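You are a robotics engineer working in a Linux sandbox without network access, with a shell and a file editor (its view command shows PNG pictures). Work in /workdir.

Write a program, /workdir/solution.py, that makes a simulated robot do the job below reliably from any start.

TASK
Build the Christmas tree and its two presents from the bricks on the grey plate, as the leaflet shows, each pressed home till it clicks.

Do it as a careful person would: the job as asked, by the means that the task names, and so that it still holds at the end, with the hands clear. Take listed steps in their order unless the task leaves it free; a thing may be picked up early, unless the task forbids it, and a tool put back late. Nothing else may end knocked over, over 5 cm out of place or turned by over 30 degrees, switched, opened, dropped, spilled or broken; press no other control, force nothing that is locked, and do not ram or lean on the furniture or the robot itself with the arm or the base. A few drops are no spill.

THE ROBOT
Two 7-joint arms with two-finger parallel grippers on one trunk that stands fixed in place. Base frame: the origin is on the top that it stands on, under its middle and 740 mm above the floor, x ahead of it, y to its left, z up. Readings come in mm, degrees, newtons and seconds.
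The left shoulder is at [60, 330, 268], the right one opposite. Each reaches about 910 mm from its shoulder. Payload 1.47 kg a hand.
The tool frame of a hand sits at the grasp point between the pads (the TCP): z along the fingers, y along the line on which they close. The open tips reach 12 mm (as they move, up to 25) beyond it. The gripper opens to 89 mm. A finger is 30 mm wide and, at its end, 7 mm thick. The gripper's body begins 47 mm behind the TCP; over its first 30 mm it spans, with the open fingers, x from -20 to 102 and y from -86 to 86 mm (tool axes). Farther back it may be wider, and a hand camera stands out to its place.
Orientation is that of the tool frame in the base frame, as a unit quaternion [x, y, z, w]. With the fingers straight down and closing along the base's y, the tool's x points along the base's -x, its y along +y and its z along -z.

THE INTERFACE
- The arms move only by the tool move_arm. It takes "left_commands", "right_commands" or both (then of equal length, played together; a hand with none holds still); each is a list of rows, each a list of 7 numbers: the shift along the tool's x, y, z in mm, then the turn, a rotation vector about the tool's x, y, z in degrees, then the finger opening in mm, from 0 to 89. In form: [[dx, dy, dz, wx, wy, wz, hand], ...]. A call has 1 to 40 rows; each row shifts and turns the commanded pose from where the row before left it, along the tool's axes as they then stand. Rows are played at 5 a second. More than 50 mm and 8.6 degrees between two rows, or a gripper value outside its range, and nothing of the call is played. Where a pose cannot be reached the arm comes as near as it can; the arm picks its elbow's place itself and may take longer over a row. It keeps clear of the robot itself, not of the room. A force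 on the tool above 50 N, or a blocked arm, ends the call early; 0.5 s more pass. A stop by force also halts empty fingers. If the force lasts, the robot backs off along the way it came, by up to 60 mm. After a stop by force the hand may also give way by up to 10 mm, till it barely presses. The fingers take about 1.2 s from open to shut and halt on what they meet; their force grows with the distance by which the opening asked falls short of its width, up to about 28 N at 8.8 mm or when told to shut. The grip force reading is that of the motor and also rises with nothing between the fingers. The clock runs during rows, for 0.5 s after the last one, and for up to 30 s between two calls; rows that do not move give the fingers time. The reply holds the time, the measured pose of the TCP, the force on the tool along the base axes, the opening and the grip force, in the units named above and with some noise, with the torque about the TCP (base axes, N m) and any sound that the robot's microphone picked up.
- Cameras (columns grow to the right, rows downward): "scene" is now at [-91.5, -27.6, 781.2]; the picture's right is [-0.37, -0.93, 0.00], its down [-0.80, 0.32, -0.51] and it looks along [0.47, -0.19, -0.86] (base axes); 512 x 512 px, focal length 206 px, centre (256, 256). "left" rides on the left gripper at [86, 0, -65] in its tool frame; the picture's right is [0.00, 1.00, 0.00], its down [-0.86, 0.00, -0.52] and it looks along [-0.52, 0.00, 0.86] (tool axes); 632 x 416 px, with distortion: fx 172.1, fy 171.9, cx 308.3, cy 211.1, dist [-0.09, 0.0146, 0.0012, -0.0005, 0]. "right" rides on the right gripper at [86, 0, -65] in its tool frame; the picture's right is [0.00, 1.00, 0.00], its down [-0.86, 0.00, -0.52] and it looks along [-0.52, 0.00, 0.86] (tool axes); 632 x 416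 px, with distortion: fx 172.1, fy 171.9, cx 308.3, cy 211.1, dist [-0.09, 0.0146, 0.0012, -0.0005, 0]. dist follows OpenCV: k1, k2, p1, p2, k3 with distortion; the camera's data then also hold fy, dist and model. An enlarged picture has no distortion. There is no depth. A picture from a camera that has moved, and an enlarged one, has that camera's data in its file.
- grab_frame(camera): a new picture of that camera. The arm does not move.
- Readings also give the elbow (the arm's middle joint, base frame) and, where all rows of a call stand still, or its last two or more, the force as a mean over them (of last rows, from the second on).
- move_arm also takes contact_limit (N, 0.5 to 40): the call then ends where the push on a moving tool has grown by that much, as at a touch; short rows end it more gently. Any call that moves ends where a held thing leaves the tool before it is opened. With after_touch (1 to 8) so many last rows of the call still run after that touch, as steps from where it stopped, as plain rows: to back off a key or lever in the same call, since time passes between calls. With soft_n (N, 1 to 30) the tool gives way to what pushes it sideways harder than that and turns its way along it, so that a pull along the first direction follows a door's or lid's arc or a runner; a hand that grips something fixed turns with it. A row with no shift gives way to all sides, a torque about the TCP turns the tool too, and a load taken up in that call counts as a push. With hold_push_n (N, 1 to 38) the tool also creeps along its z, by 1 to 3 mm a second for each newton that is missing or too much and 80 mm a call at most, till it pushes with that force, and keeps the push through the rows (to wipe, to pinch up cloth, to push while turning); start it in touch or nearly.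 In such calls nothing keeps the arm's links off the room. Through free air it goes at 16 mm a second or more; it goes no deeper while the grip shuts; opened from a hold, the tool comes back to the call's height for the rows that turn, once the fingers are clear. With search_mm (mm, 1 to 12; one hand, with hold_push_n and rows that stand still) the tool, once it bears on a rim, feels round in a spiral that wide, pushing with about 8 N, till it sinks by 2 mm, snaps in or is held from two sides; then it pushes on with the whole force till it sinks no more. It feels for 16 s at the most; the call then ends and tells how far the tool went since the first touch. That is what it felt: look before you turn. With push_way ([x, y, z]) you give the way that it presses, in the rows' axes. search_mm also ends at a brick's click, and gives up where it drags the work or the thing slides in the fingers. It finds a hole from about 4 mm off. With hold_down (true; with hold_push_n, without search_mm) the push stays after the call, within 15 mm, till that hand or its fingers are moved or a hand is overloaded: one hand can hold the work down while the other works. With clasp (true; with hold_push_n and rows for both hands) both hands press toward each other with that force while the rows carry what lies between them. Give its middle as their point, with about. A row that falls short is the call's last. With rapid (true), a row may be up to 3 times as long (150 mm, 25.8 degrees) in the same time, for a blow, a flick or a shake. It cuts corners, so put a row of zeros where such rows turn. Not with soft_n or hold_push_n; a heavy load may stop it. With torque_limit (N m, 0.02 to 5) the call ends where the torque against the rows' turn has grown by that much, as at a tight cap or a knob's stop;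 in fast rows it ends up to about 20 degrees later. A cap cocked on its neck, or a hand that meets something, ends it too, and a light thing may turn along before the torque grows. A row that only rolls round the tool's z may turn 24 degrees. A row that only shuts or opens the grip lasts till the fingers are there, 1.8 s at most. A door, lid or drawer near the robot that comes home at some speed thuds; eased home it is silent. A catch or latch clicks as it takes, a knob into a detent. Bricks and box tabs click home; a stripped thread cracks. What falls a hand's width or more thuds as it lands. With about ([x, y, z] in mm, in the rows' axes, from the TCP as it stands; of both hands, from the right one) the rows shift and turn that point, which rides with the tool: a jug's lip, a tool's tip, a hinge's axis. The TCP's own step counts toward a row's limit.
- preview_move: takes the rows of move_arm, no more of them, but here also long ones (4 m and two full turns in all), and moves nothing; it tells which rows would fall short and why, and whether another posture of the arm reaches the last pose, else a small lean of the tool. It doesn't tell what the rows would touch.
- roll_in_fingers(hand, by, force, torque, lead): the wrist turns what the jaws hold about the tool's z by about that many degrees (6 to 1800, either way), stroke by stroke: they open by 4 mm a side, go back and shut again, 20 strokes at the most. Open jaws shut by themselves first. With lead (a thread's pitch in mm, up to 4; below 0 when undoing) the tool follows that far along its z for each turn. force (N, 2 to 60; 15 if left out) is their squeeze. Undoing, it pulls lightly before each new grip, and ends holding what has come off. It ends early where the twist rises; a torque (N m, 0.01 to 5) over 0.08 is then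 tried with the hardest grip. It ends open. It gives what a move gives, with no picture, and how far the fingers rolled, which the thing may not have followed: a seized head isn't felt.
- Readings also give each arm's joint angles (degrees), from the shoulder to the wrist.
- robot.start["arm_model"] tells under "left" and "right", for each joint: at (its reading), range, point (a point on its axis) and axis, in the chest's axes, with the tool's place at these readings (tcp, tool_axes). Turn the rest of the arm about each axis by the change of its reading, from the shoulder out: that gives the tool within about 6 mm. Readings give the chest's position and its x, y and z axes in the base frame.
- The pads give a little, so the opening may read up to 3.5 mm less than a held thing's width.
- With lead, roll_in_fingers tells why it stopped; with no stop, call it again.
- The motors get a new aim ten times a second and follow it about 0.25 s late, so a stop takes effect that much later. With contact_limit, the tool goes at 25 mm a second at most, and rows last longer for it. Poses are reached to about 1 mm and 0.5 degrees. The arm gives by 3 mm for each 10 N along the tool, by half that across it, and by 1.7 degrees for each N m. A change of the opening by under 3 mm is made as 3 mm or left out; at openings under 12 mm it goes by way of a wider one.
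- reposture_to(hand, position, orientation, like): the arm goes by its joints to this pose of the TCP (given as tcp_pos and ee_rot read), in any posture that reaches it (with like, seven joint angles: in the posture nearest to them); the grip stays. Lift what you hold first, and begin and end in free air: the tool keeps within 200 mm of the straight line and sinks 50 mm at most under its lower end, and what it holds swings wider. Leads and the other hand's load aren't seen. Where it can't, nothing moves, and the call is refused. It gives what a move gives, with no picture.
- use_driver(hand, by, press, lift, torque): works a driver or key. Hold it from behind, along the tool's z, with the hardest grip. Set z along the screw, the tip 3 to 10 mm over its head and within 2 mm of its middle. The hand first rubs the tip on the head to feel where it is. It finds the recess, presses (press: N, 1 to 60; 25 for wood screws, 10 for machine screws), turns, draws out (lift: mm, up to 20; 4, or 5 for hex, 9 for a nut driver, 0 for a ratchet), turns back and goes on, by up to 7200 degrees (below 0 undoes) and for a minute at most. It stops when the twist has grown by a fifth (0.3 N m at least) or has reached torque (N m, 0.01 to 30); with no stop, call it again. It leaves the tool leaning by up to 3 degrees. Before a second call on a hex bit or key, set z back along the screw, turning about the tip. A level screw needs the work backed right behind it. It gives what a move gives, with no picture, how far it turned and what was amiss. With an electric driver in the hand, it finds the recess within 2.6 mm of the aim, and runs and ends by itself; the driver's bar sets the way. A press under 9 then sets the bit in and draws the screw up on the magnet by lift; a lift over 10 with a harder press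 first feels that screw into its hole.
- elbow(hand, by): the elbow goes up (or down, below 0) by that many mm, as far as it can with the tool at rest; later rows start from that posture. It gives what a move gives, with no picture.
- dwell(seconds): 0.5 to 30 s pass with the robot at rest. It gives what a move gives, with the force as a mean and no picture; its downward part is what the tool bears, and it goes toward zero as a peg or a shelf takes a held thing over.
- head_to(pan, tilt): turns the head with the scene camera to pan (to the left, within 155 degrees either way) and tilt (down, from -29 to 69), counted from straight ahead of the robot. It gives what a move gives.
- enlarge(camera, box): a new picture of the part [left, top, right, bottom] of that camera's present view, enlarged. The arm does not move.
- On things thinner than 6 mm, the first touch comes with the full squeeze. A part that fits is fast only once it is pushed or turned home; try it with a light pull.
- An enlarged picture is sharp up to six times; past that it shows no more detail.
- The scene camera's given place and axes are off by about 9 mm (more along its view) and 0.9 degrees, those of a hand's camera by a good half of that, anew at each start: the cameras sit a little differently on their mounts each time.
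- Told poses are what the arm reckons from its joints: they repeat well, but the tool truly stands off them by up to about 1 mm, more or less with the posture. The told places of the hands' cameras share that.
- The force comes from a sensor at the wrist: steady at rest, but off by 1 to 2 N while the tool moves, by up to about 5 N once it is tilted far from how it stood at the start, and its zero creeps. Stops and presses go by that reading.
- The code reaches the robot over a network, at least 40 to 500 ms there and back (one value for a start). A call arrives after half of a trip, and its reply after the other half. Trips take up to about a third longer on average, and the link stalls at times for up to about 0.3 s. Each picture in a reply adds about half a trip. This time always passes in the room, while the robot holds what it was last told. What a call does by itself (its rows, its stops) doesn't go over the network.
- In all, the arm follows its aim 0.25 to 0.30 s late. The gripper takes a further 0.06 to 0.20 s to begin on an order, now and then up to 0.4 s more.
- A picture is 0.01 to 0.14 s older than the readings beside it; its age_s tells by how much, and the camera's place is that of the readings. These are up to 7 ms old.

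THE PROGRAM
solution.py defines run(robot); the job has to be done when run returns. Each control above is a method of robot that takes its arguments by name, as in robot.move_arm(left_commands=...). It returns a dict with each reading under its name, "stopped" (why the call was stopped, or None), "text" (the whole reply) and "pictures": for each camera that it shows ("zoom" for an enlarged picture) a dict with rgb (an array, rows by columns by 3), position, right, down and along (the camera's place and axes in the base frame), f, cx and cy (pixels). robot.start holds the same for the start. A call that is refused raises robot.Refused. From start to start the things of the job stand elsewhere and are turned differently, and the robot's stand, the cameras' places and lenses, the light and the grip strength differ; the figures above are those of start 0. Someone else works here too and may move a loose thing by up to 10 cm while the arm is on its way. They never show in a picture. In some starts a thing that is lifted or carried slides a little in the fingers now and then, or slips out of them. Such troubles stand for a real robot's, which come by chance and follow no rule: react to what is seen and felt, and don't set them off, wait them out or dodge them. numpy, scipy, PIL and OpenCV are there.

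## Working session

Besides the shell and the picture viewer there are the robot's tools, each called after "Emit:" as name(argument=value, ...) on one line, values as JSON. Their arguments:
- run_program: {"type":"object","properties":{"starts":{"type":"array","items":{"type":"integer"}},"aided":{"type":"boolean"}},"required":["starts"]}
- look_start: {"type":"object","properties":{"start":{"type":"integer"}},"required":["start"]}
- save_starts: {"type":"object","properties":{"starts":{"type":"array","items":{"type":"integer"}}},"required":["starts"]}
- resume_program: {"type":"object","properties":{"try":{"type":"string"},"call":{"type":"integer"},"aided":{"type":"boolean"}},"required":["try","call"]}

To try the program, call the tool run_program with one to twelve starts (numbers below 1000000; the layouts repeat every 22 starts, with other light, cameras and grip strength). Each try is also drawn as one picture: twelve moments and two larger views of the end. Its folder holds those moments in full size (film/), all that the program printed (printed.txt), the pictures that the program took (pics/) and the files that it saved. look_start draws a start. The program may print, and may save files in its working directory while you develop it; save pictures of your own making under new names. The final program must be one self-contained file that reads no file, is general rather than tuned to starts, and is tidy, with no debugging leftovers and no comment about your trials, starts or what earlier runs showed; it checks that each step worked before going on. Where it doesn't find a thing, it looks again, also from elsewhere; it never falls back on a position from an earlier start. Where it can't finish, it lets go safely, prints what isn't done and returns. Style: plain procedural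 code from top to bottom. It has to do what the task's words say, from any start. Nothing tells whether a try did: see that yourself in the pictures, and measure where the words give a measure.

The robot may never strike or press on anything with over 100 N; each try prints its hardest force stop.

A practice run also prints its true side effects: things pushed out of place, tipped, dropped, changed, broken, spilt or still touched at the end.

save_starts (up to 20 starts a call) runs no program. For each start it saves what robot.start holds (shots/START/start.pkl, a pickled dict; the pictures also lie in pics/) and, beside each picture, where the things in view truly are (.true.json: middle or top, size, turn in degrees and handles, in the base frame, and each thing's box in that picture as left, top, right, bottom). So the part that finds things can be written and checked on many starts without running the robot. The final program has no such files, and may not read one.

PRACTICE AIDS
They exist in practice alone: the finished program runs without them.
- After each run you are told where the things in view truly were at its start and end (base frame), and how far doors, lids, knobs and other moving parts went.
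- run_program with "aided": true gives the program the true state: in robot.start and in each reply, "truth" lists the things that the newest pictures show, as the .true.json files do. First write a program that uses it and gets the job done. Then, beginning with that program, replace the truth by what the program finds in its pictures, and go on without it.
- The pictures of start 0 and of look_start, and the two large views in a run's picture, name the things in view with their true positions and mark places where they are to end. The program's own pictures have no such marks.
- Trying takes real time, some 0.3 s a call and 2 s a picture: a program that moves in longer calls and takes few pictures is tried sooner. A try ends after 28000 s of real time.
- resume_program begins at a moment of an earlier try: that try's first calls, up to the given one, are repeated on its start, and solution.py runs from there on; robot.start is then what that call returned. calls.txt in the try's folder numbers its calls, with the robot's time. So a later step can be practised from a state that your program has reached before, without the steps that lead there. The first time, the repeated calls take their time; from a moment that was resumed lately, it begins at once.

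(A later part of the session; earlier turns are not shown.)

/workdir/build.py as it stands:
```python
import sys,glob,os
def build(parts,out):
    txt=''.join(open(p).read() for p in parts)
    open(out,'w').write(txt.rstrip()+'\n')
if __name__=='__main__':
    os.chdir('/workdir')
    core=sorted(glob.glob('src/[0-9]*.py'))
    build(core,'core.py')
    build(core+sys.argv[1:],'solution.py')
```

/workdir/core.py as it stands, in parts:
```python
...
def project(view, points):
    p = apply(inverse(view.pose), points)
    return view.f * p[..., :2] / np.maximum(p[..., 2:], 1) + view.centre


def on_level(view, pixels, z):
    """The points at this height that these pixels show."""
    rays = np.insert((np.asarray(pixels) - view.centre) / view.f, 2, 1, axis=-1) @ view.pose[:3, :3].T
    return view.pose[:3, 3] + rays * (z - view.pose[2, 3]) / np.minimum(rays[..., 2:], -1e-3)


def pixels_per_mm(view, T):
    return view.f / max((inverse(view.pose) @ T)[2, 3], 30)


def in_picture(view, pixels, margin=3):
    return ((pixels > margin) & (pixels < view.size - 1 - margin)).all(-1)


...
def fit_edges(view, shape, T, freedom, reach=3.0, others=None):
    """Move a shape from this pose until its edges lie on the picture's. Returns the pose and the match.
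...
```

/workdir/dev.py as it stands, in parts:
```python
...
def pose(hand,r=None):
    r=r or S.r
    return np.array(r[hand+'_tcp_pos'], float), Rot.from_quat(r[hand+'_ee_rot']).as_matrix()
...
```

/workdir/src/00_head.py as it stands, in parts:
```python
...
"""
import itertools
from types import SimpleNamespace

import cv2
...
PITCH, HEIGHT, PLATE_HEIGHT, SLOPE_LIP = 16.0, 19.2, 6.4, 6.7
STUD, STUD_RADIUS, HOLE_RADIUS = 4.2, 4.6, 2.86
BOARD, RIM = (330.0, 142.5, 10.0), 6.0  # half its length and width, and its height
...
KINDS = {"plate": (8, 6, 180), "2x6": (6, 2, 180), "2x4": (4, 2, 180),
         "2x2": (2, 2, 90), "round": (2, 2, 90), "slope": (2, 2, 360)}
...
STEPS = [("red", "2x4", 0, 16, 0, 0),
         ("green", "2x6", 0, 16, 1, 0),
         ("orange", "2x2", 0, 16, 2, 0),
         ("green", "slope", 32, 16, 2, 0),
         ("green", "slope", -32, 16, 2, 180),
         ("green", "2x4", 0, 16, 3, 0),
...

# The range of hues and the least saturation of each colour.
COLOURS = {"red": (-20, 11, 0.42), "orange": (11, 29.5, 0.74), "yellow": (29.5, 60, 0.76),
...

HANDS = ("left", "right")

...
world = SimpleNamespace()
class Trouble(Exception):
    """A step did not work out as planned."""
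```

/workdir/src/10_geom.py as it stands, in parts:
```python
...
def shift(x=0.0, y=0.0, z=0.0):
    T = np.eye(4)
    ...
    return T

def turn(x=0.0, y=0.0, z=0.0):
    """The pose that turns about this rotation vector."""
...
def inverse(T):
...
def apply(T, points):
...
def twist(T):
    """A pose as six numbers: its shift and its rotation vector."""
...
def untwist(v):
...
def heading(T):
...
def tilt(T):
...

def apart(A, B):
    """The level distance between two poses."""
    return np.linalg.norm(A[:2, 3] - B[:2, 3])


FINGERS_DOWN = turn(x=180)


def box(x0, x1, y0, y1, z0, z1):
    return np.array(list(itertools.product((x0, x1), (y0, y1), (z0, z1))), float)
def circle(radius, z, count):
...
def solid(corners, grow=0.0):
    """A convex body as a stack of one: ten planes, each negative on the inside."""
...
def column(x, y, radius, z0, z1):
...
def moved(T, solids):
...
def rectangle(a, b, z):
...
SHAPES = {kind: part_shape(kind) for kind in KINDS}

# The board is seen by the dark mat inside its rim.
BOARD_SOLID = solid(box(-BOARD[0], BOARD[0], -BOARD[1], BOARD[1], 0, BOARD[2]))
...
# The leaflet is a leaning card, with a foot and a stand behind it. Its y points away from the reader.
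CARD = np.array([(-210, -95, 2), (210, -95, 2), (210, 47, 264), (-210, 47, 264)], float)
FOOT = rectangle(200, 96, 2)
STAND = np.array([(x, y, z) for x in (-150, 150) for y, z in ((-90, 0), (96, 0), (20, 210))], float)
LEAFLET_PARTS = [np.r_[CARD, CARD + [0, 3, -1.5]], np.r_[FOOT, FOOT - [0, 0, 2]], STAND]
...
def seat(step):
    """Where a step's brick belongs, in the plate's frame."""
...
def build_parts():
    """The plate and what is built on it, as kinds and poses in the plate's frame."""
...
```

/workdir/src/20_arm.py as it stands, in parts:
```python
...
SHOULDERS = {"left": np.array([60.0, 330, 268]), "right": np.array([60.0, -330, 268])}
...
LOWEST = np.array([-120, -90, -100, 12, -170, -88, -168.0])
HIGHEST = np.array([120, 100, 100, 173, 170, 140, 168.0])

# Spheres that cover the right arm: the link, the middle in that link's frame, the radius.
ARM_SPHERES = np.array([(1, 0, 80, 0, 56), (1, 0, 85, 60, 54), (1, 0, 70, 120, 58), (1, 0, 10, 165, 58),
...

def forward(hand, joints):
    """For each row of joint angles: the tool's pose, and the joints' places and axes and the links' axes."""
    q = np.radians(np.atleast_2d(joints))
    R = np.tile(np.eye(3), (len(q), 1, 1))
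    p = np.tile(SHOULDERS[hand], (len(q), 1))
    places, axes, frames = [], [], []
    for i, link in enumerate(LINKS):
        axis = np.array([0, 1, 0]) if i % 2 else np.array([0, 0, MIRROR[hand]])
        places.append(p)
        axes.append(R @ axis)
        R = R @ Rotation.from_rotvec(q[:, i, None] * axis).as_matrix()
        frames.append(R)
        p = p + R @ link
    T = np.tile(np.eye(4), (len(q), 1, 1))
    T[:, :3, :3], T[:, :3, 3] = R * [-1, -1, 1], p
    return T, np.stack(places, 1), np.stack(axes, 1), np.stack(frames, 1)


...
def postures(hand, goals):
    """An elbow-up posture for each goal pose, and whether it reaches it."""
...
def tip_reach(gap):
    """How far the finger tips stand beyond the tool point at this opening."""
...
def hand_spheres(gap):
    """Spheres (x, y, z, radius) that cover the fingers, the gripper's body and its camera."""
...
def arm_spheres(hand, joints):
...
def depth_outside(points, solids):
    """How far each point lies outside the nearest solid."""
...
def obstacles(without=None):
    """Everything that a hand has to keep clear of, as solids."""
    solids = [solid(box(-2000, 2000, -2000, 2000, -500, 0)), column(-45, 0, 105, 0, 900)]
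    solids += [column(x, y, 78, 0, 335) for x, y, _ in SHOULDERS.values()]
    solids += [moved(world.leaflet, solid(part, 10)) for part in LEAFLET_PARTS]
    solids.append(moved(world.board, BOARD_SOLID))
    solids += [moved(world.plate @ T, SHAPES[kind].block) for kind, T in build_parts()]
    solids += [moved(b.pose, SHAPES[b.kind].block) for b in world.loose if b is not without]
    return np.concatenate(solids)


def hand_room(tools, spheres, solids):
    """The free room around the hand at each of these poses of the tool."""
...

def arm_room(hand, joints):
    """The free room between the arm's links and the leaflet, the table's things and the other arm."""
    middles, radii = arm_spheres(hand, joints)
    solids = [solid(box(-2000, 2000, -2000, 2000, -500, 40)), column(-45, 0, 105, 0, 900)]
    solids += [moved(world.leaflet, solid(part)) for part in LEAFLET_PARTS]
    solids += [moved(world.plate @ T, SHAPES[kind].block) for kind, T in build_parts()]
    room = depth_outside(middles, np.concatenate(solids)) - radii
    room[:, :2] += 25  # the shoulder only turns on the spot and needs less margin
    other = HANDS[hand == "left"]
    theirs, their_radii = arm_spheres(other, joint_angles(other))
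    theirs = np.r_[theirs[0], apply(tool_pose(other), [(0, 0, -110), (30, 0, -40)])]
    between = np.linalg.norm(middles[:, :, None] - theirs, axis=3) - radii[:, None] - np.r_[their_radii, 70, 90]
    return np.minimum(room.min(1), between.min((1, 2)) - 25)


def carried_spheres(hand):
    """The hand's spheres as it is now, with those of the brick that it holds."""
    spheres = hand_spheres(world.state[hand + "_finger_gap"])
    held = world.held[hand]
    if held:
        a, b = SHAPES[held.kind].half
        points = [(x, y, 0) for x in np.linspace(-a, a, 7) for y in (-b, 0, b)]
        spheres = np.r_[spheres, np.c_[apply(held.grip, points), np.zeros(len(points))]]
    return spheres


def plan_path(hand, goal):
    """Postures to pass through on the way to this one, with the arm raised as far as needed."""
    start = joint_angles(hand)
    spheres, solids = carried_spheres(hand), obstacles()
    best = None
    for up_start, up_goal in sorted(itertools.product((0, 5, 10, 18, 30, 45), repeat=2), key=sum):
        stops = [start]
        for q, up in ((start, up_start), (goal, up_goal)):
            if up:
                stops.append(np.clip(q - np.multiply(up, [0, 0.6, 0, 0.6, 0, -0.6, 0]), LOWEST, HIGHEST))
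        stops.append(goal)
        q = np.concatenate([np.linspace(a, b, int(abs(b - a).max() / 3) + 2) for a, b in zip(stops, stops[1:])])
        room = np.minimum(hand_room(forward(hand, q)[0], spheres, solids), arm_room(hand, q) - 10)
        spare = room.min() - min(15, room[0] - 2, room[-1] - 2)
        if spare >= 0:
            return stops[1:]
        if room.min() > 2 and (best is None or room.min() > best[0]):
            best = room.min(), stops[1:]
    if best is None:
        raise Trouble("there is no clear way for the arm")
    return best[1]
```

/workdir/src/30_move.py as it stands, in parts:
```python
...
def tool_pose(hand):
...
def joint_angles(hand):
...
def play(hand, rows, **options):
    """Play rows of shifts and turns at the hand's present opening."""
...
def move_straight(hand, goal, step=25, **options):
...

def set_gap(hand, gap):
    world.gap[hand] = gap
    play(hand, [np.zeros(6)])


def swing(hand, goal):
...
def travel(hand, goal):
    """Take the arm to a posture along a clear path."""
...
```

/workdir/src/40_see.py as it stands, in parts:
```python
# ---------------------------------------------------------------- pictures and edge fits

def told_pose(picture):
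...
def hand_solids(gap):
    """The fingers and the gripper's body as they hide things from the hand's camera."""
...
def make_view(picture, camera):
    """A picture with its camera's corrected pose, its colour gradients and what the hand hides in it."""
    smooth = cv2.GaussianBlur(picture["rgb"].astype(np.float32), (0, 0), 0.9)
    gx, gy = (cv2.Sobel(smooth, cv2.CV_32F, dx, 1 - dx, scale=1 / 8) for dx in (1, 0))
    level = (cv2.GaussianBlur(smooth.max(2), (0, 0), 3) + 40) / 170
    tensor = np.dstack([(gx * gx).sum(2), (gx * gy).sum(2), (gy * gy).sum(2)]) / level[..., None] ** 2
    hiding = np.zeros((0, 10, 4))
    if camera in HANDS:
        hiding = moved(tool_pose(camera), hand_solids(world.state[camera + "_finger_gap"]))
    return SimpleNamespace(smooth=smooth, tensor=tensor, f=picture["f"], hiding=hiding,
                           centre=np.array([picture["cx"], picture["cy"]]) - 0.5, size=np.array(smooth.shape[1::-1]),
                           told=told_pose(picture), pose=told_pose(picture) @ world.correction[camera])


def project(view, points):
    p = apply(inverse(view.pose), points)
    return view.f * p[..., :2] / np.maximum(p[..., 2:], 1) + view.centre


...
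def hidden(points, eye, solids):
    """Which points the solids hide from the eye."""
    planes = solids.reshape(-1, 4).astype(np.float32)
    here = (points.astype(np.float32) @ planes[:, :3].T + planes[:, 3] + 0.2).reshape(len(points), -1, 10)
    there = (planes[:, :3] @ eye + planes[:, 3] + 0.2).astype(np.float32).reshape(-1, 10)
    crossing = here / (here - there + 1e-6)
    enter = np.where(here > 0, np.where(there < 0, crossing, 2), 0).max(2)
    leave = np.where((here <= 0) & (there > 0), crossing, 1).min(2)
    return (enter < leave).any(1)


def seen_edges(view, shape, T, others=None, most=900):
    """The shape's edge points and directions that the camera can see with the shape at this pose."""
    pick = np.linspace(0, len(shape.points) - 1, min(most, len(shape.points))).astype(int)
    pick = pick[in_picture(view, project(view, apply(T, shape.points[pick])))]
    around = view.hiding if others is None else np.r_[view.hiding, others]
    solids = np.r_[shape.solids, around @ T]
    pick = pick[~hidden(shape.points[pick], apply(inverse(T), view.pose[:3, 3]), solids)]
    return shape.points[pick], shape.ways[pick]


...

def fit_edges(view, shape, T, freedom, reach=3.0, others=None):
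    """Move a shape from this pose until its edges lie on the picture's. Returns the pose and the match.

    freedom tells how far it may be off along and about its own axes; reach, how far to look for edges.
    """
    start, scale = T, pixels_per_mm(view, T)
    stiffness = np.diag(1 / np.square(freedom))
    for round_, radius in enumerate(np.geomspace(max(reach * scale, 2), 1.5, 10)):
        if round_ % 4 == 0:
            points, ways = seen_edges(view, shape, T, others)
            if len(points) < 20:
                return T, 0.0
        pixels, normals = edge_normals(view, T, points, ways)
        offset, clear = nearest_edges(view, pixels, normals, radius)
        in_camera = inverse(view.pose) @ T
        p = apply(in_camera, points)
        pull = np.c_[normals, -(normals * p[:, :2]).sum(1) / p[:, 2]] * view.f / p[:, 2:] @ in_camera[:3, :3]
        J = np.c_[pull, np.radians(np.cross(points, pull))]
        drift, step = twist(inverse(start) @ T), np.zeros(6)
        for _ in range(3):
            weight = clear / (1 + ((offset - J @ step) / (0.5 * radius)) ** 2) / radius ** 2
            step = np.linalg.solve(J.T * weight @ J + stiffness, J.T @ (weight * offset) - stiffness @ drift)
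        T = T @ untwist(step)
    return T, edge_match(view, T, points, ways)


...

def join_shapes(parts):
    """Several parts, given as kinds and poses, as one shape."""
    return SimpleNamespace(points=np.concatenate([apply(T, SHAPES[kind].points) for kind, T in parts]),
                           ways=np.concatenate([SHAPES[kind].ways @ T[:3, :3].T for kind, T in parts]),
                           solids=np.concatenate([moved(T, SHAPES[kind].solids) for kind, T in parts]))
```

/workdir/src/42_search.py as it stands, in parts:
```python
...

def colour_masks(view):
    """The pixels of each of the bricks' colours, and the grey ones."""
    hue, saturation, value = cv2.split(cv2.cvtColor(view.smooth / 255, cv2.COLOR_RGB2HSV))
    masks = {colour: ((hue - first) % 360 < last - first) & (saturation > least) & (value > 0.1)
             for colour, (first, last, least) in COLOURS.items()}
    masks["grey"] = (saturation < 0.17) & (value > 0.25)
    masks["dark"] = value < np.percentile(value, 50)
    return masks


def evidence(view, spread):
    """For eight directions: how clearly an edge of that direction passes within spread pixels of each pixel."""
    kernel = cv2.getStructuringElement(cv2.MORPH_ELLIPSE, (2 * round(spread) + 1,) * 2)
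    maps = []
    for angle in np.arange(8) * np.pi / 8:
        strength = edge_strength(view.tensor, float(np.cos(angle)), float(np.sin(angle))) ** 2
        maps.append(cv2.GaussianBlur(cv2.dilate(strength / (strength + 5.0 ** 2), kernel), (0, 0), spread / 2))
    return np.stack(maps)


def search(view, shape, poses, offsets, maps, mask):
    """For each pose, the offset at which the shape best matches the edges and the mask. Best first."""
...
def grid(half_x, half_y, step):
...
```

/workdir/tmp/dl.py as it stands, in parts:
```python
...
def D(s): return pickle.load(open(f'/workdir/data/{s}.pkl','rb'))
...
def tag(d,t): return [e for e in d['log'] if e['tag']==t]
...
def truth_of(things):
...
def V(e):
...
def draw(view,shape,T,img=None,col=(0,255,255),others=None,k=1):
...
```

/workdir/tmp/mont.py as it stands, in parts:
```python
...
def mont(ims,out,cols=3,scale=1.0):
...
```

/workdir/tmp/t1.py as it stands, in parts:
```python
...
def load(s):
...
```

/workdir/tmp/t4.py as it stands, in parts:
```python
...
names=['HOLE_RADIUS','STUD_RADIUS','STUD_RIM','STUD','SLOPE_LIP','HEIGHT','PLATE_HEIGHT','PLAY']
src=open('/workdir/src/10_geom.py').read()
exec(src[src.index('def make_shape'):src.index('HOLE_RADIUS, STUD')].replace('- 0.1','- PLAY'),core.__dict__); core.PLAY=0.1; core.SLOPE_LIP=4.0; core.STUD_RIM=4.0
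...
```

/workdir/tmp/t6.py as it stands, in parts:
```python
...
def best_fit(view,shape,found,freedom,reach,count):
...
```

```bash
cd /workdir && python3 - <<'E'
s=open('src/10_geom.py').read()
s=s.replace("(-210, -95, 2), (210, -95, 2), (210, 47, 264), (-210, 47, 264)","(-210, -96, 3), (210, -96, 3), (210, 59, 266), (-210, 59, 266)").replace("rectangle(200, 96, 2)","rectangle(210, 96, 2)").replace("(20, 210))]","(50, 245))]")
open('src/10_geom.py','w').write(s)
s=open('src/42_search.py').read()
a=s.index('def colour_masks'); b=s.index('def evidence')
s=s[:a]+'''def colour_mask(view, colour):
    first, last, palest, fullest, darkest, brightest = COLOURS[colour]
    hue, saturation, value = cv2.split(cv2.cvtColor(view.smooth / 255, cv2.COLOR_RGB2HSV))
    return (((hue - first) % 360 <= last - first) & (palest <= saturation) & (saturation <= fullest)
            & (darkest <= value) & (value <= brightest)).astype(np.uint8)


def disc(radius):
    return cv2.getStructuringElement(cv2.MORPH_ELLIPSE, (2 * max(1, round(radius)) + 1,) * 2)


def silhouette(view, corners):
    """The pixels that a convex thing with these corners covers."""
    mask = np.zeros(view.size[::-1], np.uint8)
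    cv2.fillConvexPoly(mask, cv2.convexHull(np.clip(project(view, corners), -9999, 9999).astype(np.int32)), 1)
    return mask


'''+s[b:]
s=s.replace("""    kernel = cv2.getStructuringElement(cv2.MORPH_ELLIPSE, (2 * round(spread) + 1,) * 2)
""","").replace("** 2), kernel)","** 2), disc(spread))")
s+='''def best_fit(view, shape, found, freedom, reach):
    """The best of the edge fits from the search's first few poses."""
    fits = [fit_edges(view, shape, T, freedom, reach) for _, T in found[:4]]
    return max(fits, key=lambda fit: fit[1], default=(None, 0.0))


'''
open('src/42_search.py','w').write(s)
s=open('src/00_head.py').read()
a=s.index('# The range of hues'); b=s.index('HANDS = ')
s=s[:a]+'''# Each colour's range of hue, saturation and brightness.
COLOURS = {"red": (-20, 11, 0.42, 1, 0.1, 2), "orange": (11, 29.5, 0.74, 1, 0.15, 2),
           "yellow": (29.5, 60, 0.76, 1, 0.15, 2), "green": (80, 165, 0.27, 1, 0.08, 2),
           "blue": (205, 250, 0.4, 1, 0.12, 2), "grey": (0, 360, 0, 0.19, 0.25, 2),
           "card": (0, 360, 0, 0.3, 0.25, 2), "mat": (0, 360, 0, 0.45, 0, 0.55)}

'''+s[b:]
open('src/00_head.py','w').write(s)
E
cat > src/50_bricks.py <<'E'
# ---------------------------------------------------------------- finding the bricks

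def middle(T):
    """The middle of a brick at this pose."""
    return apply(T, [0, 0, HEIGHT / 2])


def inside_board(points):
    """How far points lie inside the board's ends and its sides."""
    return BOARD[:2] - np.abs(apply(inverse(world.board), points)[..., :2])


def known_parts():
    return [(kind, world.plate @ T) for kind, T in build_parts()] + [(b.kind, b.pose) for b in world.loose]


def solids_around(T, without=None):
    """The bodies of the known parts near this pose, which may hide what is there."""
    solids = [moved(pose, SHAPES[kind].solids[:1]) for kind, pose in known_parts()
              if pose is not without and apart(pose, T) < 200]
    return np.concatenate([np.zeros((0, 10, 4))] + solids)


def blobs(view, colour):
    """Patches of this colour near the board that no known thing explains, as masks and places. Largest first."""
    scale = pixels_per_mm(view, shift(*on_level(view, view.size / 2, 20)))
    explained = silhouette(view, apply(world.leaflet, CARD))
    for kind, T in known_parts():
        if kind != "plate":
            explained |= silhouette(view, apply(T, SHAPES[kind].corners))
    mask = colour_mask(view, colour) > cv2.dilate(explained, disc(2 * scale))
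    mask = cv2.morphologyEx(mask.astype(np.uint8), cv2.MORPH_OPEN, disc(0.7 * scale))
    mask = cv2.morphologyEx(mask, cv2.MORPH_CLOSE, disc(3 * scale))
    found = []
    for contour in cv2.findContours(mask, cv2.RETR_EXTERNAL, cv2.CHAIN_APPROX_SIMPLE)[0]:
        corners = on_level(view, cv2.convexHull(contour)[:, 0], 20)
        place = (corners.min(0) + corners.max(0)) / 2
        area = cv2.contourArea(corners[:, :2].astype(np.float32))
        if 250 < area < 30000 and inside_board(place).min() > -250:
            found.append(SimpleNamespace(mask=silhouette(view, corners), place=place, area=area, colour=colour,
                                         whole=in_picture(view, contour[:, 0]).all()))
    return sorted(found, key=lambda blob: -blob.area)


def supports(place):
    """What a brick at this place may lie on: a height, and how the support leans."""
    inside = inside_board(place)
    options = []
    if inside.min() > -12:
        options.append((BOARD[2], np.eye(4)))
    if inside.min() < 0:
        options.append((0, np.eye(4)))
    if (np.abs(apply(inverse(world.plate), place)[:2]) < SHAPES["plate"].half + 8).all():
        options.append((world.plate[2, 3] + PLATE_HEIGHT + STUD, np.eye(4)))
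    for axis in np.flatnonzero((inside < 15) & (inside.min() > -60)):
        outward = world.board[:3, axis] * np.sign(apply(inverse(world.board), place)[axis])
        options += [(0, turn(*np.cross([0, 0, angle], outward))) for angle in (14, 29)]
    return options


def set_down(kind, T, level):
    """The pose T, moved up or down until the part's lowest corner is at this level."""
    return shift(z=level - apply(T, SHAPES[kind].corners)[:, 2].min()) @ T


def identify(view, blob, tumbled):
    """The brick that best explains a blob, with its match. tumbled: look for bricks that lie studs aside or down."""
    scale = pixels_per_mm(view, shift(*blob.place))
    maps = evidence(view, 1.6 * scale)
    depth = cv2.distanceTransform(blob.mask, cv2.DIST_L2, 3)
    core = depth > min(10 * scale, 0.6 * depth.max())
    pixel = project(view, blob.place)
    best = SimpleNamespace(match=0, worth=0)
    for kind in {kind for colour, kind, *_ in STEPS if colour == blob.colour}:
        shape = SHAPES[kind]
        if shape.half.prod() > blob.area * 0.7:
            continue
        found = []
        for level, lean in supports(blob.place):
            place = on_level(view, pixel, level + 12)
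            offsets = grid(70, 70, 2.4)
            x, y = np.clip(project(view, place + offsets), 0, view.size - 1).astype(int).T
            poses = [shift(*place) @ lean @ turn(z=angle) @ lie @ shift(z=-HEIGHT / 2)
                     for lie, symmetry in (LIES[kind][1:] if tumbled else LIES[kind][:1])
                     for angle in np.arange(0, symmetry, 5 if shape.half[0] > 20 else 7.5)]
            found += search(view, shape, [set_down(kind, T, level) for T in poses], offsets[core[y, x]], maps, blob.mask)
        T, match = best_fit(view, shape, sorted(found, key=lambda item: -item[0]), (4, 4, 3, 4, 4, 6), 2.5)
        if match:
            covered = silhouette(view, apply(T, shape.corners))
            shared = (covered & blob.mask).sum()
            worth = match + 0.3 * shared / blob.mask.sum() + 0.3 * shared / max(covered.sum(), 1)
            if worth > best.worth:
                best = SimpleNamespace(colour=blob.colour, kind=kind, pose=T, match=match, worth=worth)
    return best


E
python3 - <<'E'
s=open('/workdir/src/10_geom.py').read()
s=s.replace('''# The board is seen''','''# The ways in which each kind can lie, upright first, with the turn after which that looks the same again.
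LIES = {kind: [(np.eye(4), KINDS[kind][2]), (turn(x=180), KINDS[kind][2]), (turn(x=90), 360)] for kind in KINDS}
LIES["2x4"].append((turn(y=90), 360))
LIES["2x6"].append((turn(y=90), 360))
LIES["round"].append((turn(x=90) @ turn(z=45), 360))
LIES["slope"] += [(turn(x=-90), 360), (turn(y=-90), 360), (turn(y=142), 360)]

# The board is seen''')
open('/workdir/src/10_geom.py','w').write(s)
E
python3 build.py; cd tmp; cat > t8.py <<'E'
from dl import *
import time
cal=pickle.load(open('/workdir/data/cal.pkl','rb'))
bad=[]
for s in map(int,sys.argv[1:]):
    d=D(s); w=truth_of(d['truth']); world.board=w.board; world.leaflet=w.leaflet; world.plate=w.plate; world.built=[]; world.loose=[]
    t=time.time(); out=[]
    e=tag(d,'half')[0]; world.correction[e['hand']]=cal[s][0]
    bl=[b for e in tag(d,'half') for v in [V(e)] for c in ('red','orange','yellow','green','blue') for b in blobs(v,c)]
    miss=[b.colour+b.kind for b in w.loose if not any(x.colour==b.colour and np.linalg.norm(x.place[:2]-b.centre[:2])<20 for x in bl)]
    extra=[(x.colour,x.place.round(),round(x.area)) for x in bl if not any(x.colour==b.colour and np.linalg.norm(x.place[:2]-b.centre[:2])<20 for b in w.loose)]
    for e,b in zip(tag(d,'brick'),w.loose):
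        v=V(e); bs=blobs(v,b.colour)
        if not bs: out.append('NOBLOB '+b.colour); continue
        bb=min(bs,key=lambda x:np.linalg.norm(x.place-b.centre)); r=identify(v,bb,False)
        if not r.match: out.append('NONE'); continue
        err=apply(r.pose,[0,0,11.7])-b.centre; sym=min(KINDS[b.kind][2],180); ye=(heading(r.pose)-b.yaw+sym/2)%sym-sym/2
        ok=r.kind==b.kind and np.linalg.norm(err)<5 and abs(ye)<4 and abs(tilt(r.pose)-b.tilt)<4 and r.match>0.68
        out.append('%.2f'%r.match if ok else f'[{b.colour} {b.kind} {r.kind} {r.match:.2f} {err} {ye:.0f} {b.tilt} {tilt(r.pose):.0f}]')
        if not ok: bad.append(draw(v,SHAPES[r.kind],r.pose)[60:356,150:480])
    print(s,miss,extra,*out,round(time.time()-t))
if bad: mont(bad[:18],f'bad{sys.argv[1]}.png',6,1)
E
export OMP_NUM_THREADS=1 OPENBLAS_NUM_THREADS=1; python3 t8.py 0 1 2 3 4 5 6 7 8 9 > o1 & python3 t8.py 10 11 12 13 14 16 18 19 20 21 > o2; wait; cat o1 o2
```

```text
0 [] [] 0.90 0.89 0.91 0.91 0.91 0.92 0.92 0.95 0.86 0.90 [blue 2x2 2x2 0.90 [ 2.96  4.34 -1.61] 1 0 1] 0.89 4
1 [] [] 0.90 0.89 0.88 0.90 0.88 0.90 0.90 0.93 0.88 [yellow round round 0.51 [3.48 1.71 1.29] -1 23 30] 0.88 0.89 4
2 [] [] 0.95 0.90 0.93 0.87 0.90 0.92 0.92 0.95 [green 2x2 2x2 0.91 [ 4.46  0.36 -2.97] -0 0 0] [yellow round round 0.83 [ 4.6  -0.57 -2.02] 0 0 1] 0.90 0.91 5
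3 ['yellowround'] [('yellow', array([ 536., -274.,   20.]), 555)] [red 2x4 2x4 0.86 [-3.34 -2.16 -3.18] -0 0 0] 0.92 0.93 0.91 0.94 0.93 0.92 0.96 0.91 0.83 0.95 0.79 4
4 [] [] 0.91 0.92 0.93 0.90 0.94 0.92 0.90 0.95 0.92 0.83 0.88 0.83 5
5 ['yellowround'] [('yellow', array([ 132., -173.,   20.]), 559)] 0.95 0.89 0.90 0.89 0.91 0.90 0.90 0.93 0.78 [yellow round round 0.81 [-4.31  1.81 -2.25] 0 0 1] 0.94 0.92 5
6 [] [] 0.85 0.93 0.88 0.92 0.91 0.91 0.89 0.95 0.90 [yellow round round 0.35 [-5.02  0.17 -0.77] 34 0 2] 0.91 0.90 4
7 ['yellowround'] [('yellow', array([ 144., -173.,   20.]), 527)] 0.95 0.91 0.91 0.91 0.91 0.91 0.91 0.94 [green 2x2 2x2 0.89 [-2.64 -2.15 -3.92] 1 0 0] [yellow round round 0.82 [-2.9  -2.79 -3.49] 1 0 0] 0.92 0.86 4
8 [] [] 0.88 0.95 0.87 0.88 0.92 0.88 0.91 0.93 0.91 0.91 0.94 0.84 4
9 [] [] 0.87 0.92 0.92 0.94 0.93 0.93 0.92 0.94 0.83 0.87 0.88 0.87 5
10 ['yellowround'] [('yellow', array([ 137., -196.,   20.]), 479)] 0.89 0.93 0.86 0.88 0.89 0.91 0.90 0.94 [green 2x2 2x2 0.82 [-2.92  2.13 -5.51] 2 21 20] [yellow round round 0.35 [11.26 -4.16  3.51] 3 0 15] 0.86 0.89 4
11 [] [] 0.87 0.93 0.96 0.91 0.86 0.91 0.91 0.95 0.89 [yellow round round 0.40 [ 5.02 -1.44  3.54] -13 0 13] 0.88 0.93 4
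12 ['yellowround'] [('yellow', array([ 592., -464.,   20.]), 541)] 0.90 0.91 [orange 2x2 2x2 0.37 [ 1.18 16.13 -2.3 ] 0 0 0] 0.86 0.93 0.90 0.91 0.94 0.87 0.78 0.94 0.80 4
13 ['yellowround'] [('yellow', array([872., 289.,  20.]), 523)] 0.87 0.92 0.92 0.93 0.91 0.87 0.93 0.96 0.87 [yellow round round 0.44 [-8.65 -0.13  3.44] 5 0 15] 0.90 0.93 4
14 ['red2x4', 'yellowround'] [('red', array([ 566., -268.,   20.]), 1485), ('yellow', array([ 512., -268.,   20.]), 567)] 0.89 0.90 0.94 0.92 0.89 0.86 0.89 0.94 0.93 0.80 0.90 0.89 5
16 [] [] 0.89 0.87 0.94 0.86 0.92 0.93 0.92 0.96 0.90 [yellow round round 0.32 [ 5.66  5.85 -1.05] 3 0 3] 0.92 0.92 5
18 [] [] 0.91 0.90 [orange 2x2 2x2 0.39 [12.41 -2.53 -0.33] -1 0 2] 0.92 0.90 0.91 0.92 0.94 0.89 0.87 0.88 0.93 4
19 [] [] 0.88 0.93 0.93 0.93 0.93 0.93 0.92 0.94 0.91 [yellow round round 0.39 [4.24 6.67 2.66] 3 0 14] 0.92 0.90 4
20 [] [] 0.87 0.92 0.89 0.85 [green slope slope 0.93 [ 5.14  0.51 -0.15] 1 0 1] 0.91 0.91 0.94 [green 2x2 2x2 0.85 [ 7.06  0.37 -0.59] 0 0 1] [yellow round round 0.31 [-0.46  2.39  0.47] 6 0 3] 0.94 0.91 5
21 [] [] 0.87 0.92 0.85 0.96 0.90 0.91 0.91 [green slope slope 0.95 [ 0.68  0.39 -5.18] 0 0 0] [green 2x2 2x2 0.91 [-2.11  0.04 -5.71] -0 0 0] [yellow round round 0.41 [15.43 -9.47 -1.54] -3 0 4] [blue 2x2 2x2 0.88 [ 1.74 -0.59 -4.84] -1 20 19] 0.91 4
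```

```bash
cd /workdir && python3 - <<'E'
s=open('src/50_bricks.py').read()
s=s.replace("""    depth = cv2.distanceTransform(blob.mask, cv2.DIST_L2, 3)
    core = depth > min(10 * scale, 0.6 * depth.max())
""","""    near = cv2.distanceTransform(1 - blob.mask, cv2.DIST_L2, 3) < (14 if blob.area < 1500 else 1) * scale
    mask = blob.mask | colour_mask(view, "glare")
""").replace("offsets[core[y, x]], maps, blob.mask)","offsets[near[y, x]], maps, mask)").replace("(covered & blob.mask).sum()\n","(covered & blob.mask).sum()\n").replace("0.3 * shared / max(covered.sum(), 1)","0.3 * (covered & mask).sum() / max(covered.sum(), 1)")
s=s.replace("if shape.half.prod() > blob.area * 0.7:","if shape.half.prod() > max(blob.area * 0.7, 300):")
open('src/50_bricks.py','w').write(s)
s=open('src/00_head.py').read()
s=s.replace('''"mat": (0, 360, 0, 0.45, 0, 0.55)}''','''"mat": (0, 360, 0, 0.45, 0, 0.55), "glare": (0, 360, 0, 1, 0.93, 2)}''')
open('src/00_head.py','w').write(s)
E
python3 build.py; cd tmp; sed -i 's/np.linalg.norm(err)<5/np.linalg.norm(err)<8/; s/<20 for/<26 for/g' t8.py;  export OMP_NUM_THREADS=1 OPENBLAS_NUM_THREADS=1; python3 t8.py 0 1 2 3 4 5 6 7 8 9 > o1 & python3 t8.py 10 11 12 13 14 16 18 19 20 21 > o2; wait; cat o1 o2
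```

```text
0 [] [] 0.90 0.89 0.91 0.91 0.91 0.92 0.92 0.95 0.86 0.90 0.90 0.89 9
1 [] [] 0.90 0.89 0.88 0.90 0.88 0.90 0.90 0.93 0.88 [yellow round round 0.51 [3.48 1.71 1.29] -1 23 30] 0.88 0.89 9
2 [] [] 0.95 0.90 0.93 0.87 0.90 0.92 0.92 0.95 0.91 0.83 0.90 0.91 10
3 [] [] 0.86 0.92 0.93 0.91 0.94 0.93 0.92 0.96 0.91 0.84 0.95 0.79 9
4 [] [] 0.91 0.92 0.93 0.90 0.94 0.92 0.90 0.95 0.92 0.83 0.88 0.83 9
5 [] [] 0.95 0.89 0.90 0.89 0.91 0.90 0.90 0.93 0.78 0.81 0.94 0.92 11
6 [] [] 0.86 0.93 0.88 0.92 0.91 0.91 0.89 0.95 0.90 0.88 0.91 0.90 10
7 ['yellowround'] [('yellow', array([ 144., -173.,   20.]), 527)] 0.95 0.91 0.91 0.91 0.91 0.91 0.91 0.94 0.89 0.82 0.92 0.86 10
8 [] [] 0.88 0.95 0.87 0.88 0.92 0.88 0.91 0.93 0.91 0.91 0.94 0.84 9
9 [] [] 0.87 0.92 0.92 0.94 0.93 0.93 0.92 0.94 0.83 0.87 0.88 0.87 12
10 [] [] 0.89 0.93 0.86 0.88 0.89 0.91 0.90 0.94 0.82 0.74 0.86 0.89 10
11 [] [] 0.87 0.93 0.96 0.91 0.86 0.91 0.91 0.95 0.89 0.83 0.88 0.93 9
12 [] [] 0.90 0.91 0.81 0.86 0.93 0.90 0.91 0.94 0.87 0.78 0.94 0.81 8
13 [] [] 0.87 0.92 0.92 0.93 0.91 0.87 0.93 0.96 0.87 0.84 0.90 0.93 11
14 [] [] 0.89 0.90 0.94 0.92 0.89 0.86 0.89 0.94 0.93 0.80 0.90 0.89 11
16 [] [] 0.89 0.87 0.94 0.86 0.92 0.93 0.92 0.96 0.90 0.88 0.92 0.92 13
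18 [] [] 0.91 0.90 0.88 0.92 0.90 0.91 0.92 0.94 0.89 0.87 0.88 0.93 8
19 [] [] 0.88 0.93 0.93 0.93 0.93 0.93 0.92 0.94 0.91 0.75 0.92 0.90 11
20 [] [] 0.87 0.92 0.89 0.85 0.93 0.91 0.91 0.94 0.85 0.86 0.94 0.91 10
21 [] [] 0.87 0.92 0.85 0.96 0.90 0.91 0.91 0.95 0.91 0.86 0.88 0.91 8
```

```bash
cd /workdir && rm src/45_cal.py && python3 - <<'E'
s=open('src/40_see.py').read()
s=s.replace('''def project(view, points):''','''def look(hand, points):
    """An enlarged view from a hand's camera that takes in these points."""
    lens = world.lenses[hand]
    size = np.array(lens["rgb"].shape[1::-1])
    p = apply(inverse(tool_pose(hand) @ world.mount[hand] @ world.correction[hand]), points)
    p = np.c_[np.clip(p[:, :2] / np.maximum(p[:, 2:], 10), -2.5, 2.5), np.ones(len(p))]
    matrix = np.array([[lens["f"], 0, lens["cx"]], [0, lens["fy"], lens["cy"]], [0, 0, 1]])
    pixels = cv2.projectPoints(p, np.zeros(3), np.zeros(3), matrix, np.array(lens["dist"]))[0][:, 0]
    low, high = np.clip([pixels.min(0), pixels.max(0)], 0, size)
    half = size * np.clip(((high - low) / size).max(), 1 / 6, 1) / 2
    centre = np.clip((low + high) / 2, half, size - half)
    reply = world.robot.enlarge(camera=hand, box=[round(v) for v in (*(centre - half), *(centre + half))])
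    return make_view(reply["pictures"]["zoom"], hand)


def around(place, radius, height=25):
    """Points that mark out the room around a place."""
    return np.r_[circle(radius, -height / 2, 8), circle(radius, height / 2, 8)] + place


def project(view, points):''')
s=s.replace('''    hiding = np.zeros((0, 10, 4))
    if camera in HANDS:
        hiding = moved(tool_pose(camera), hand_solids(world.state[camera + "_finger_gap"]))
    return SimpleNamespace(smooth=smooth, tensor=tensor, f=picture["f"], hiding=hiding,
''','''    tool, hiding = None, NOTHING
    if camera in HANDS:
        tool = told_pose(picture) @ inverse(world.mount[camera])
        hiding = moved(tool, hand_solids(world.state[camera + "_finger_gap"]))
    return SimpleNamespace(smooth=smooth, tensor=tensor, f=picture["f"], tool=tool, hiding=hiding,
''')
s=s.replace("others=None, most=900","others=NOTHING, most=1200").replace("""    around = view.hiding if others is None else np.r_[view.hiding, others]
    solids = np.r_[shape.solids, around @ T]
""","""    solids = np.r_[shape.solids, view.hiding @ T, others @ T]
""").replace("reach=3.0, others=None","reach, others=NOTHING")
s=s.replace('''    planes = solids.reshape(-1, 4).astype(np.float32)
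    here = (points.astype(np.float32) @ planes[:, :3].T + planes[:, 3] + 0.2).reshape(len(points), -1, 10)
''','''    planes = solids.reshape(-1, 4).astype(np.float32)
    here = (points.astype(np.float32) @ planes[:, :3].T + planes[:, 3] + 0.2).reshape(len(points), len(solids), 10)
''')
a=s.index('def join_shapes')
s=s[:a]
open('src/40_see.py','w').write(s)

s=open('src/10_geom.py').read()
s=s.replace("FINGERS_DOWN = turn(x=180)\n","FINGERS_DOWN = turn(x=180)\nUP = np.array([0.0, 0.0, 1.0])\nNOTHING = np.zeros((0, 10, 4))\n")
s=s.replace('''def apart(A, B):''','''def levelled(T, z):
    """The level pose at this height that has T's place and heading."""
    return shift(T[0, 3], T[1, 3], z) @ turn(z=heading(T))


def apart(A, B):''')
s=s.rstrip()+'''


def build_shape():
    """The plate and what is built on it as one shape, without the studs that are covered."""
    parts = [(SHAPES[kind], T) for kind, T in build_parts()]
    points = np.concatenate([apply(T, shape.points) for shape, T in parts])
    ways = np.concatenate([shape.ways @ T[:3, :3].T for shape, T in parts])
    bare = depth_outside(points, np.concatenate([moved(T, shape.solids[:1]) for shape, T in parts])) > -1
    return SimpleNamespace(points=points[bare], ways=ways[bare],
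                           solids=np.concatenate([moved(T, shape.solids) for shape, T in parts]),
                           corners=np.concatenate([apply(T, shape.corners) for shape, T in parts]))


'''
open('src/10_geom.py','w').write(s)

s=open('src/42_search.py').read()
a=s.index('def best_fit')
s=s[:a]+'''def best_fit(view, shape, found, freedom, reach, others=NOTHING):
    """The best of the edge fits from the search's first few poses."""
    if not found:
        return None, 0.0
    fits = [fit_edges(view, shape, T, freedom, reach, others) for _, T in found[:5]]
    fits.append(fit_edges(view, shape, max(fits, key=lambda fit: fit[1])[0], freedom, reach, others))
    return max(fits, key=lambda fit: fit[1])


'''
open('src/42_search.py','w').write(s)

s=open('src/20_arm.py').read()
s=s.replace("column(-45, 0, 105, 0, 900)","HEAD_POLE")
s=s.replace("# Spheres that cover the right","HEAD_POLE = column(-45, 0, 75, 0, 900)\nPARKED = np.array([10, -25, 0, 95, 0, 110, 0.0])\n\n# Spheres that cover the right")
open('src/20_arm.py','w').write(s)

s=open('src/50_bricks.py').read()
a=s.index('def solids_around'); b=s.index('def blobs')
s=s[:a]+'''def bodies(parts):
    return np.concatenate([NOTHING] + [moved(T, SHAPES[kind].solids[:1]) for kind, T in parts])


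'''+s[b:]
a=s.index('def supports')
s=s[:a]+'''def supports(view, place, askew):
    """What a brick that is seen at this place may lie on: a height, and how it leans there."""
    inside = inside_board(place)
    levels = [BOARD[2]] * int(inside.min() > -15) + [0] * int(inside.min() < 0)
    for kind, T in known_parts():
        top = apply(T, SHAPES[kind].corners)[:, 2].max()
        over = apply(inverse(T), on_level(view, project(view, place), top + 12))
        if (np.abs(over[:2]) < SHAPES[kind].half + 6).all():
            levels.append(top)
    if askew:
        return [(levels[0], turn(*axis)) for axis in circle(22, 0, 6)]
    options = [(level, np.eye(4)) for level in levels]
    for axis in np.flatnonzero((inside < 18) & (inside.min() > -60)):
        outward = world.board[:3, axis] * np.sign(apply(inverse(world.board), place)[axis])
        options += [(0, turn(*np.cross(angle * UP, outward))) for angle in (12, 22, 33)]
    return options


def set_down(kind, T, level):
    """The pose T, moved up or down until the part's lowest corner is at this level."""
    return shift(z=level - apply(T, SHAPES[kind].corners)[:, 2].min()) @ T


def identify(view, blob, lies, askew):
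    """The brick that best explains a blob, with its match. lies is the slice of LIES to try."""
    scale = pixels_per_mm(view, shift(*blob.place))
    maps, mask = evidence(view, 1.6 * scale), blob.mask | colour_mask(view, "glare")
    near = cv2.distanceTransform(1 - blob.mask, cv2.DIST_L2, 3) < (14 if blob.area < 1500 else 1) * scale
    best = SimpleNamespace(match=0, worth=0)
    for kind in sorted({kind for colour, kind, *_ in STEPS[len(world.built):] if colour == blob.colour}):
        shape, found = SHAPES[kind], []
        if shape.half.prod() > max(0.7 * blob.area, 300):
            continue
        for level, lean in supports(view, blob.place, askew):
            place, offsets = on_level(view, project(view, blob.place), level + 12), grid(70, 70, 2.4)
            x, y = np.clip(project(view, place + offsets), 0, view.size - 1).astype(int).T
            poses = [set_down(kind, shift(*place) @ lean @ turn(z=angle) @ lie @ shift(z=-HEIGHT / 2), level)
                     for lie, symmetry in LIES[kind][lies]
                     for angle in np.arange(0, symmetry, 5 if shape.half[0] > 20 else 7.5)]
            found += search(view, shape, poses, offsets[near[y, x]], maps, mask)
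        found.sort(key=lambda item: -item[0])
        T, match = best_fit(view, shape, found, (4, 4, 3, 4, 4, 6), 2.5, bodies(known_parts()))
        if match:
            covered = silhouette(view, apply(T, shape.corners))
            worth = match + 0.3 * covered[blob.mask > 0].mean() + 0.3 * mask[covered > 0].mean()
            if worth > best.worth:
                best = SimpleNamespace(colour=blob.colour, kind=kind, pose=T, match=match, worth=worth)
    return best


def missing_bricks():
    """The colours and kinds that are still needed but whose places are not known."""
    return Counter(step[:2] for step in STEPS[len(world.built):]) - Counter((b.colour, b.kind) for b in world.loose)


def in_full_view(view, brick):
    corners = apply(brick.pose, SHAPES[brick.kind].corners)
    others = bodies(part for part in known_parts() if part[1] is not brick.pose)
    return (in_picture(view, project(view, corners), 8).all()
            and hidden(corners, view.pose[:3, 3], np.r_[view.hiding, others]).mean() < 0.25)


def update_bricks(view):
    """Forget the loose bricks that this view should show in full, and note the ones that it does show."""
    world.loose = [brick for brick in world.loose if not in_full_view(view, brick)]
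    for colour in BRICK_COLOURS:
        tried = []
        while any(colour == missing for missing, _ in missing_bricks()) or not tried:
            blob = next((blob for blob in blobs(view, colour) if blob.whole
                         and all(np.linalg.norm(blob.place - place) > 5 for place in tried)), None)
            if blob is None:
                break
            tried.append(blob.place)
            brick = identify(view, blob, slice(1), False)
            for lies, askew in ((slice(1, None), False), (slice(None), True)):
                if brick.match < 0.72:
                    brick = max(brick, identify(view, blob, lies, askew), key=lambda b: b.worth)
            if brick.match > 0.55:
                world.loose.append(brick)


'''
open('src/50_bricks.py','w').write(s)
s=open('src/00_head.py').read()
s=s.replace("import itertools\n","import itertools\nfrom collections import Counter\n")
s=s.replace("HANDS = (",'BRICK_COLOURS = ("red", "orange", "yellow", "green", "blue")\n\nHANDS = (').replace('0.93, 2)}\n\nBRICK','0.93, 2)}\nBRICK')
open('src/00_head.py','w').write(s)
E
cat > src/55_survey.py <<'E'
# ---------------------------------------------------------------- finding the board, the leaflet and the plate

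def find_board_and_leaflet():
    """Find both roughly with the head's camera, turning the head until they are in view."""
    for head in (None, (0, 55), (-25, 55), (25, 55)):
        if head:
            world.state = world.robot.head_to(pan=head[0], tilt=head[1])
        view = make_view(world.robot.grab_frame(camera="scene")["pictures"]["scene"], "scene")
        maps, freedom = evidence(view, 2), (30, 30, 10, 1, 1, 5)
        poses = [shift(500) @ shift(*p) @ turn(z=angle) for p in grid(160, 320, 160) for angle in range(0, 180, 3)]
        found = search(view, SHAPES["board"], poses, grid(80, 80, 13), maps, colour_mask(view, "mat"))
        board, match = best_fit(view, SHAPES["board"], found, freedom, 15)
        if match < 0.65:
            continue
        poses = [levelled(board, 0) @ turn(z=side) @ shift(0, 330) @ shift(*p) @ turn(z=angle)
                 for side in (0, 180) for p in grid(240, 0, 120) for angle in range(-45, 46, 3)]
        found = search(view, SHAPES["leaflet"], poses, grid(100, 100, 10), maps, colour_mask(view, "card"))
        leaflet, match = best_fit(view, SHAPES["leaflet"], found, freedom, 12)
        if match > 0.55:
            world.board, world.leaflet = levelled(board, 0), levelled(leaflet, 0)
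            if (inverse(world.board) @ world.leaflet)[1, 3] < 0:  # the board's y shall point to the leaflet
                world.board = world.board @ turn(z=180)
            return
    raise Trouble("the board and the leaflet were not found")


def find_again(view, name, T, colour):
    """The level pose of the board or the leaflet near where it was, or that pose if it can't be made out."""
    poses = [T @ turn(z=angle) for angle in np.arange(-12, 13, 1.5)]
    maps = evidence(view, 4 * pixels_per_mm(view, T))
    found = search(view, SHAPES[name], poses, grid(110, 110, 5), maps, colour_mask(view, colour))
    seen, match = best_fit(view, SHAPES[name], found, (20, 20, 6, 0.7, 0.7, 3), 8)
    return levelled(seen, 0) if match > 0.5 else T


def search_build(view, T, radius, angles, others=NOTHING):
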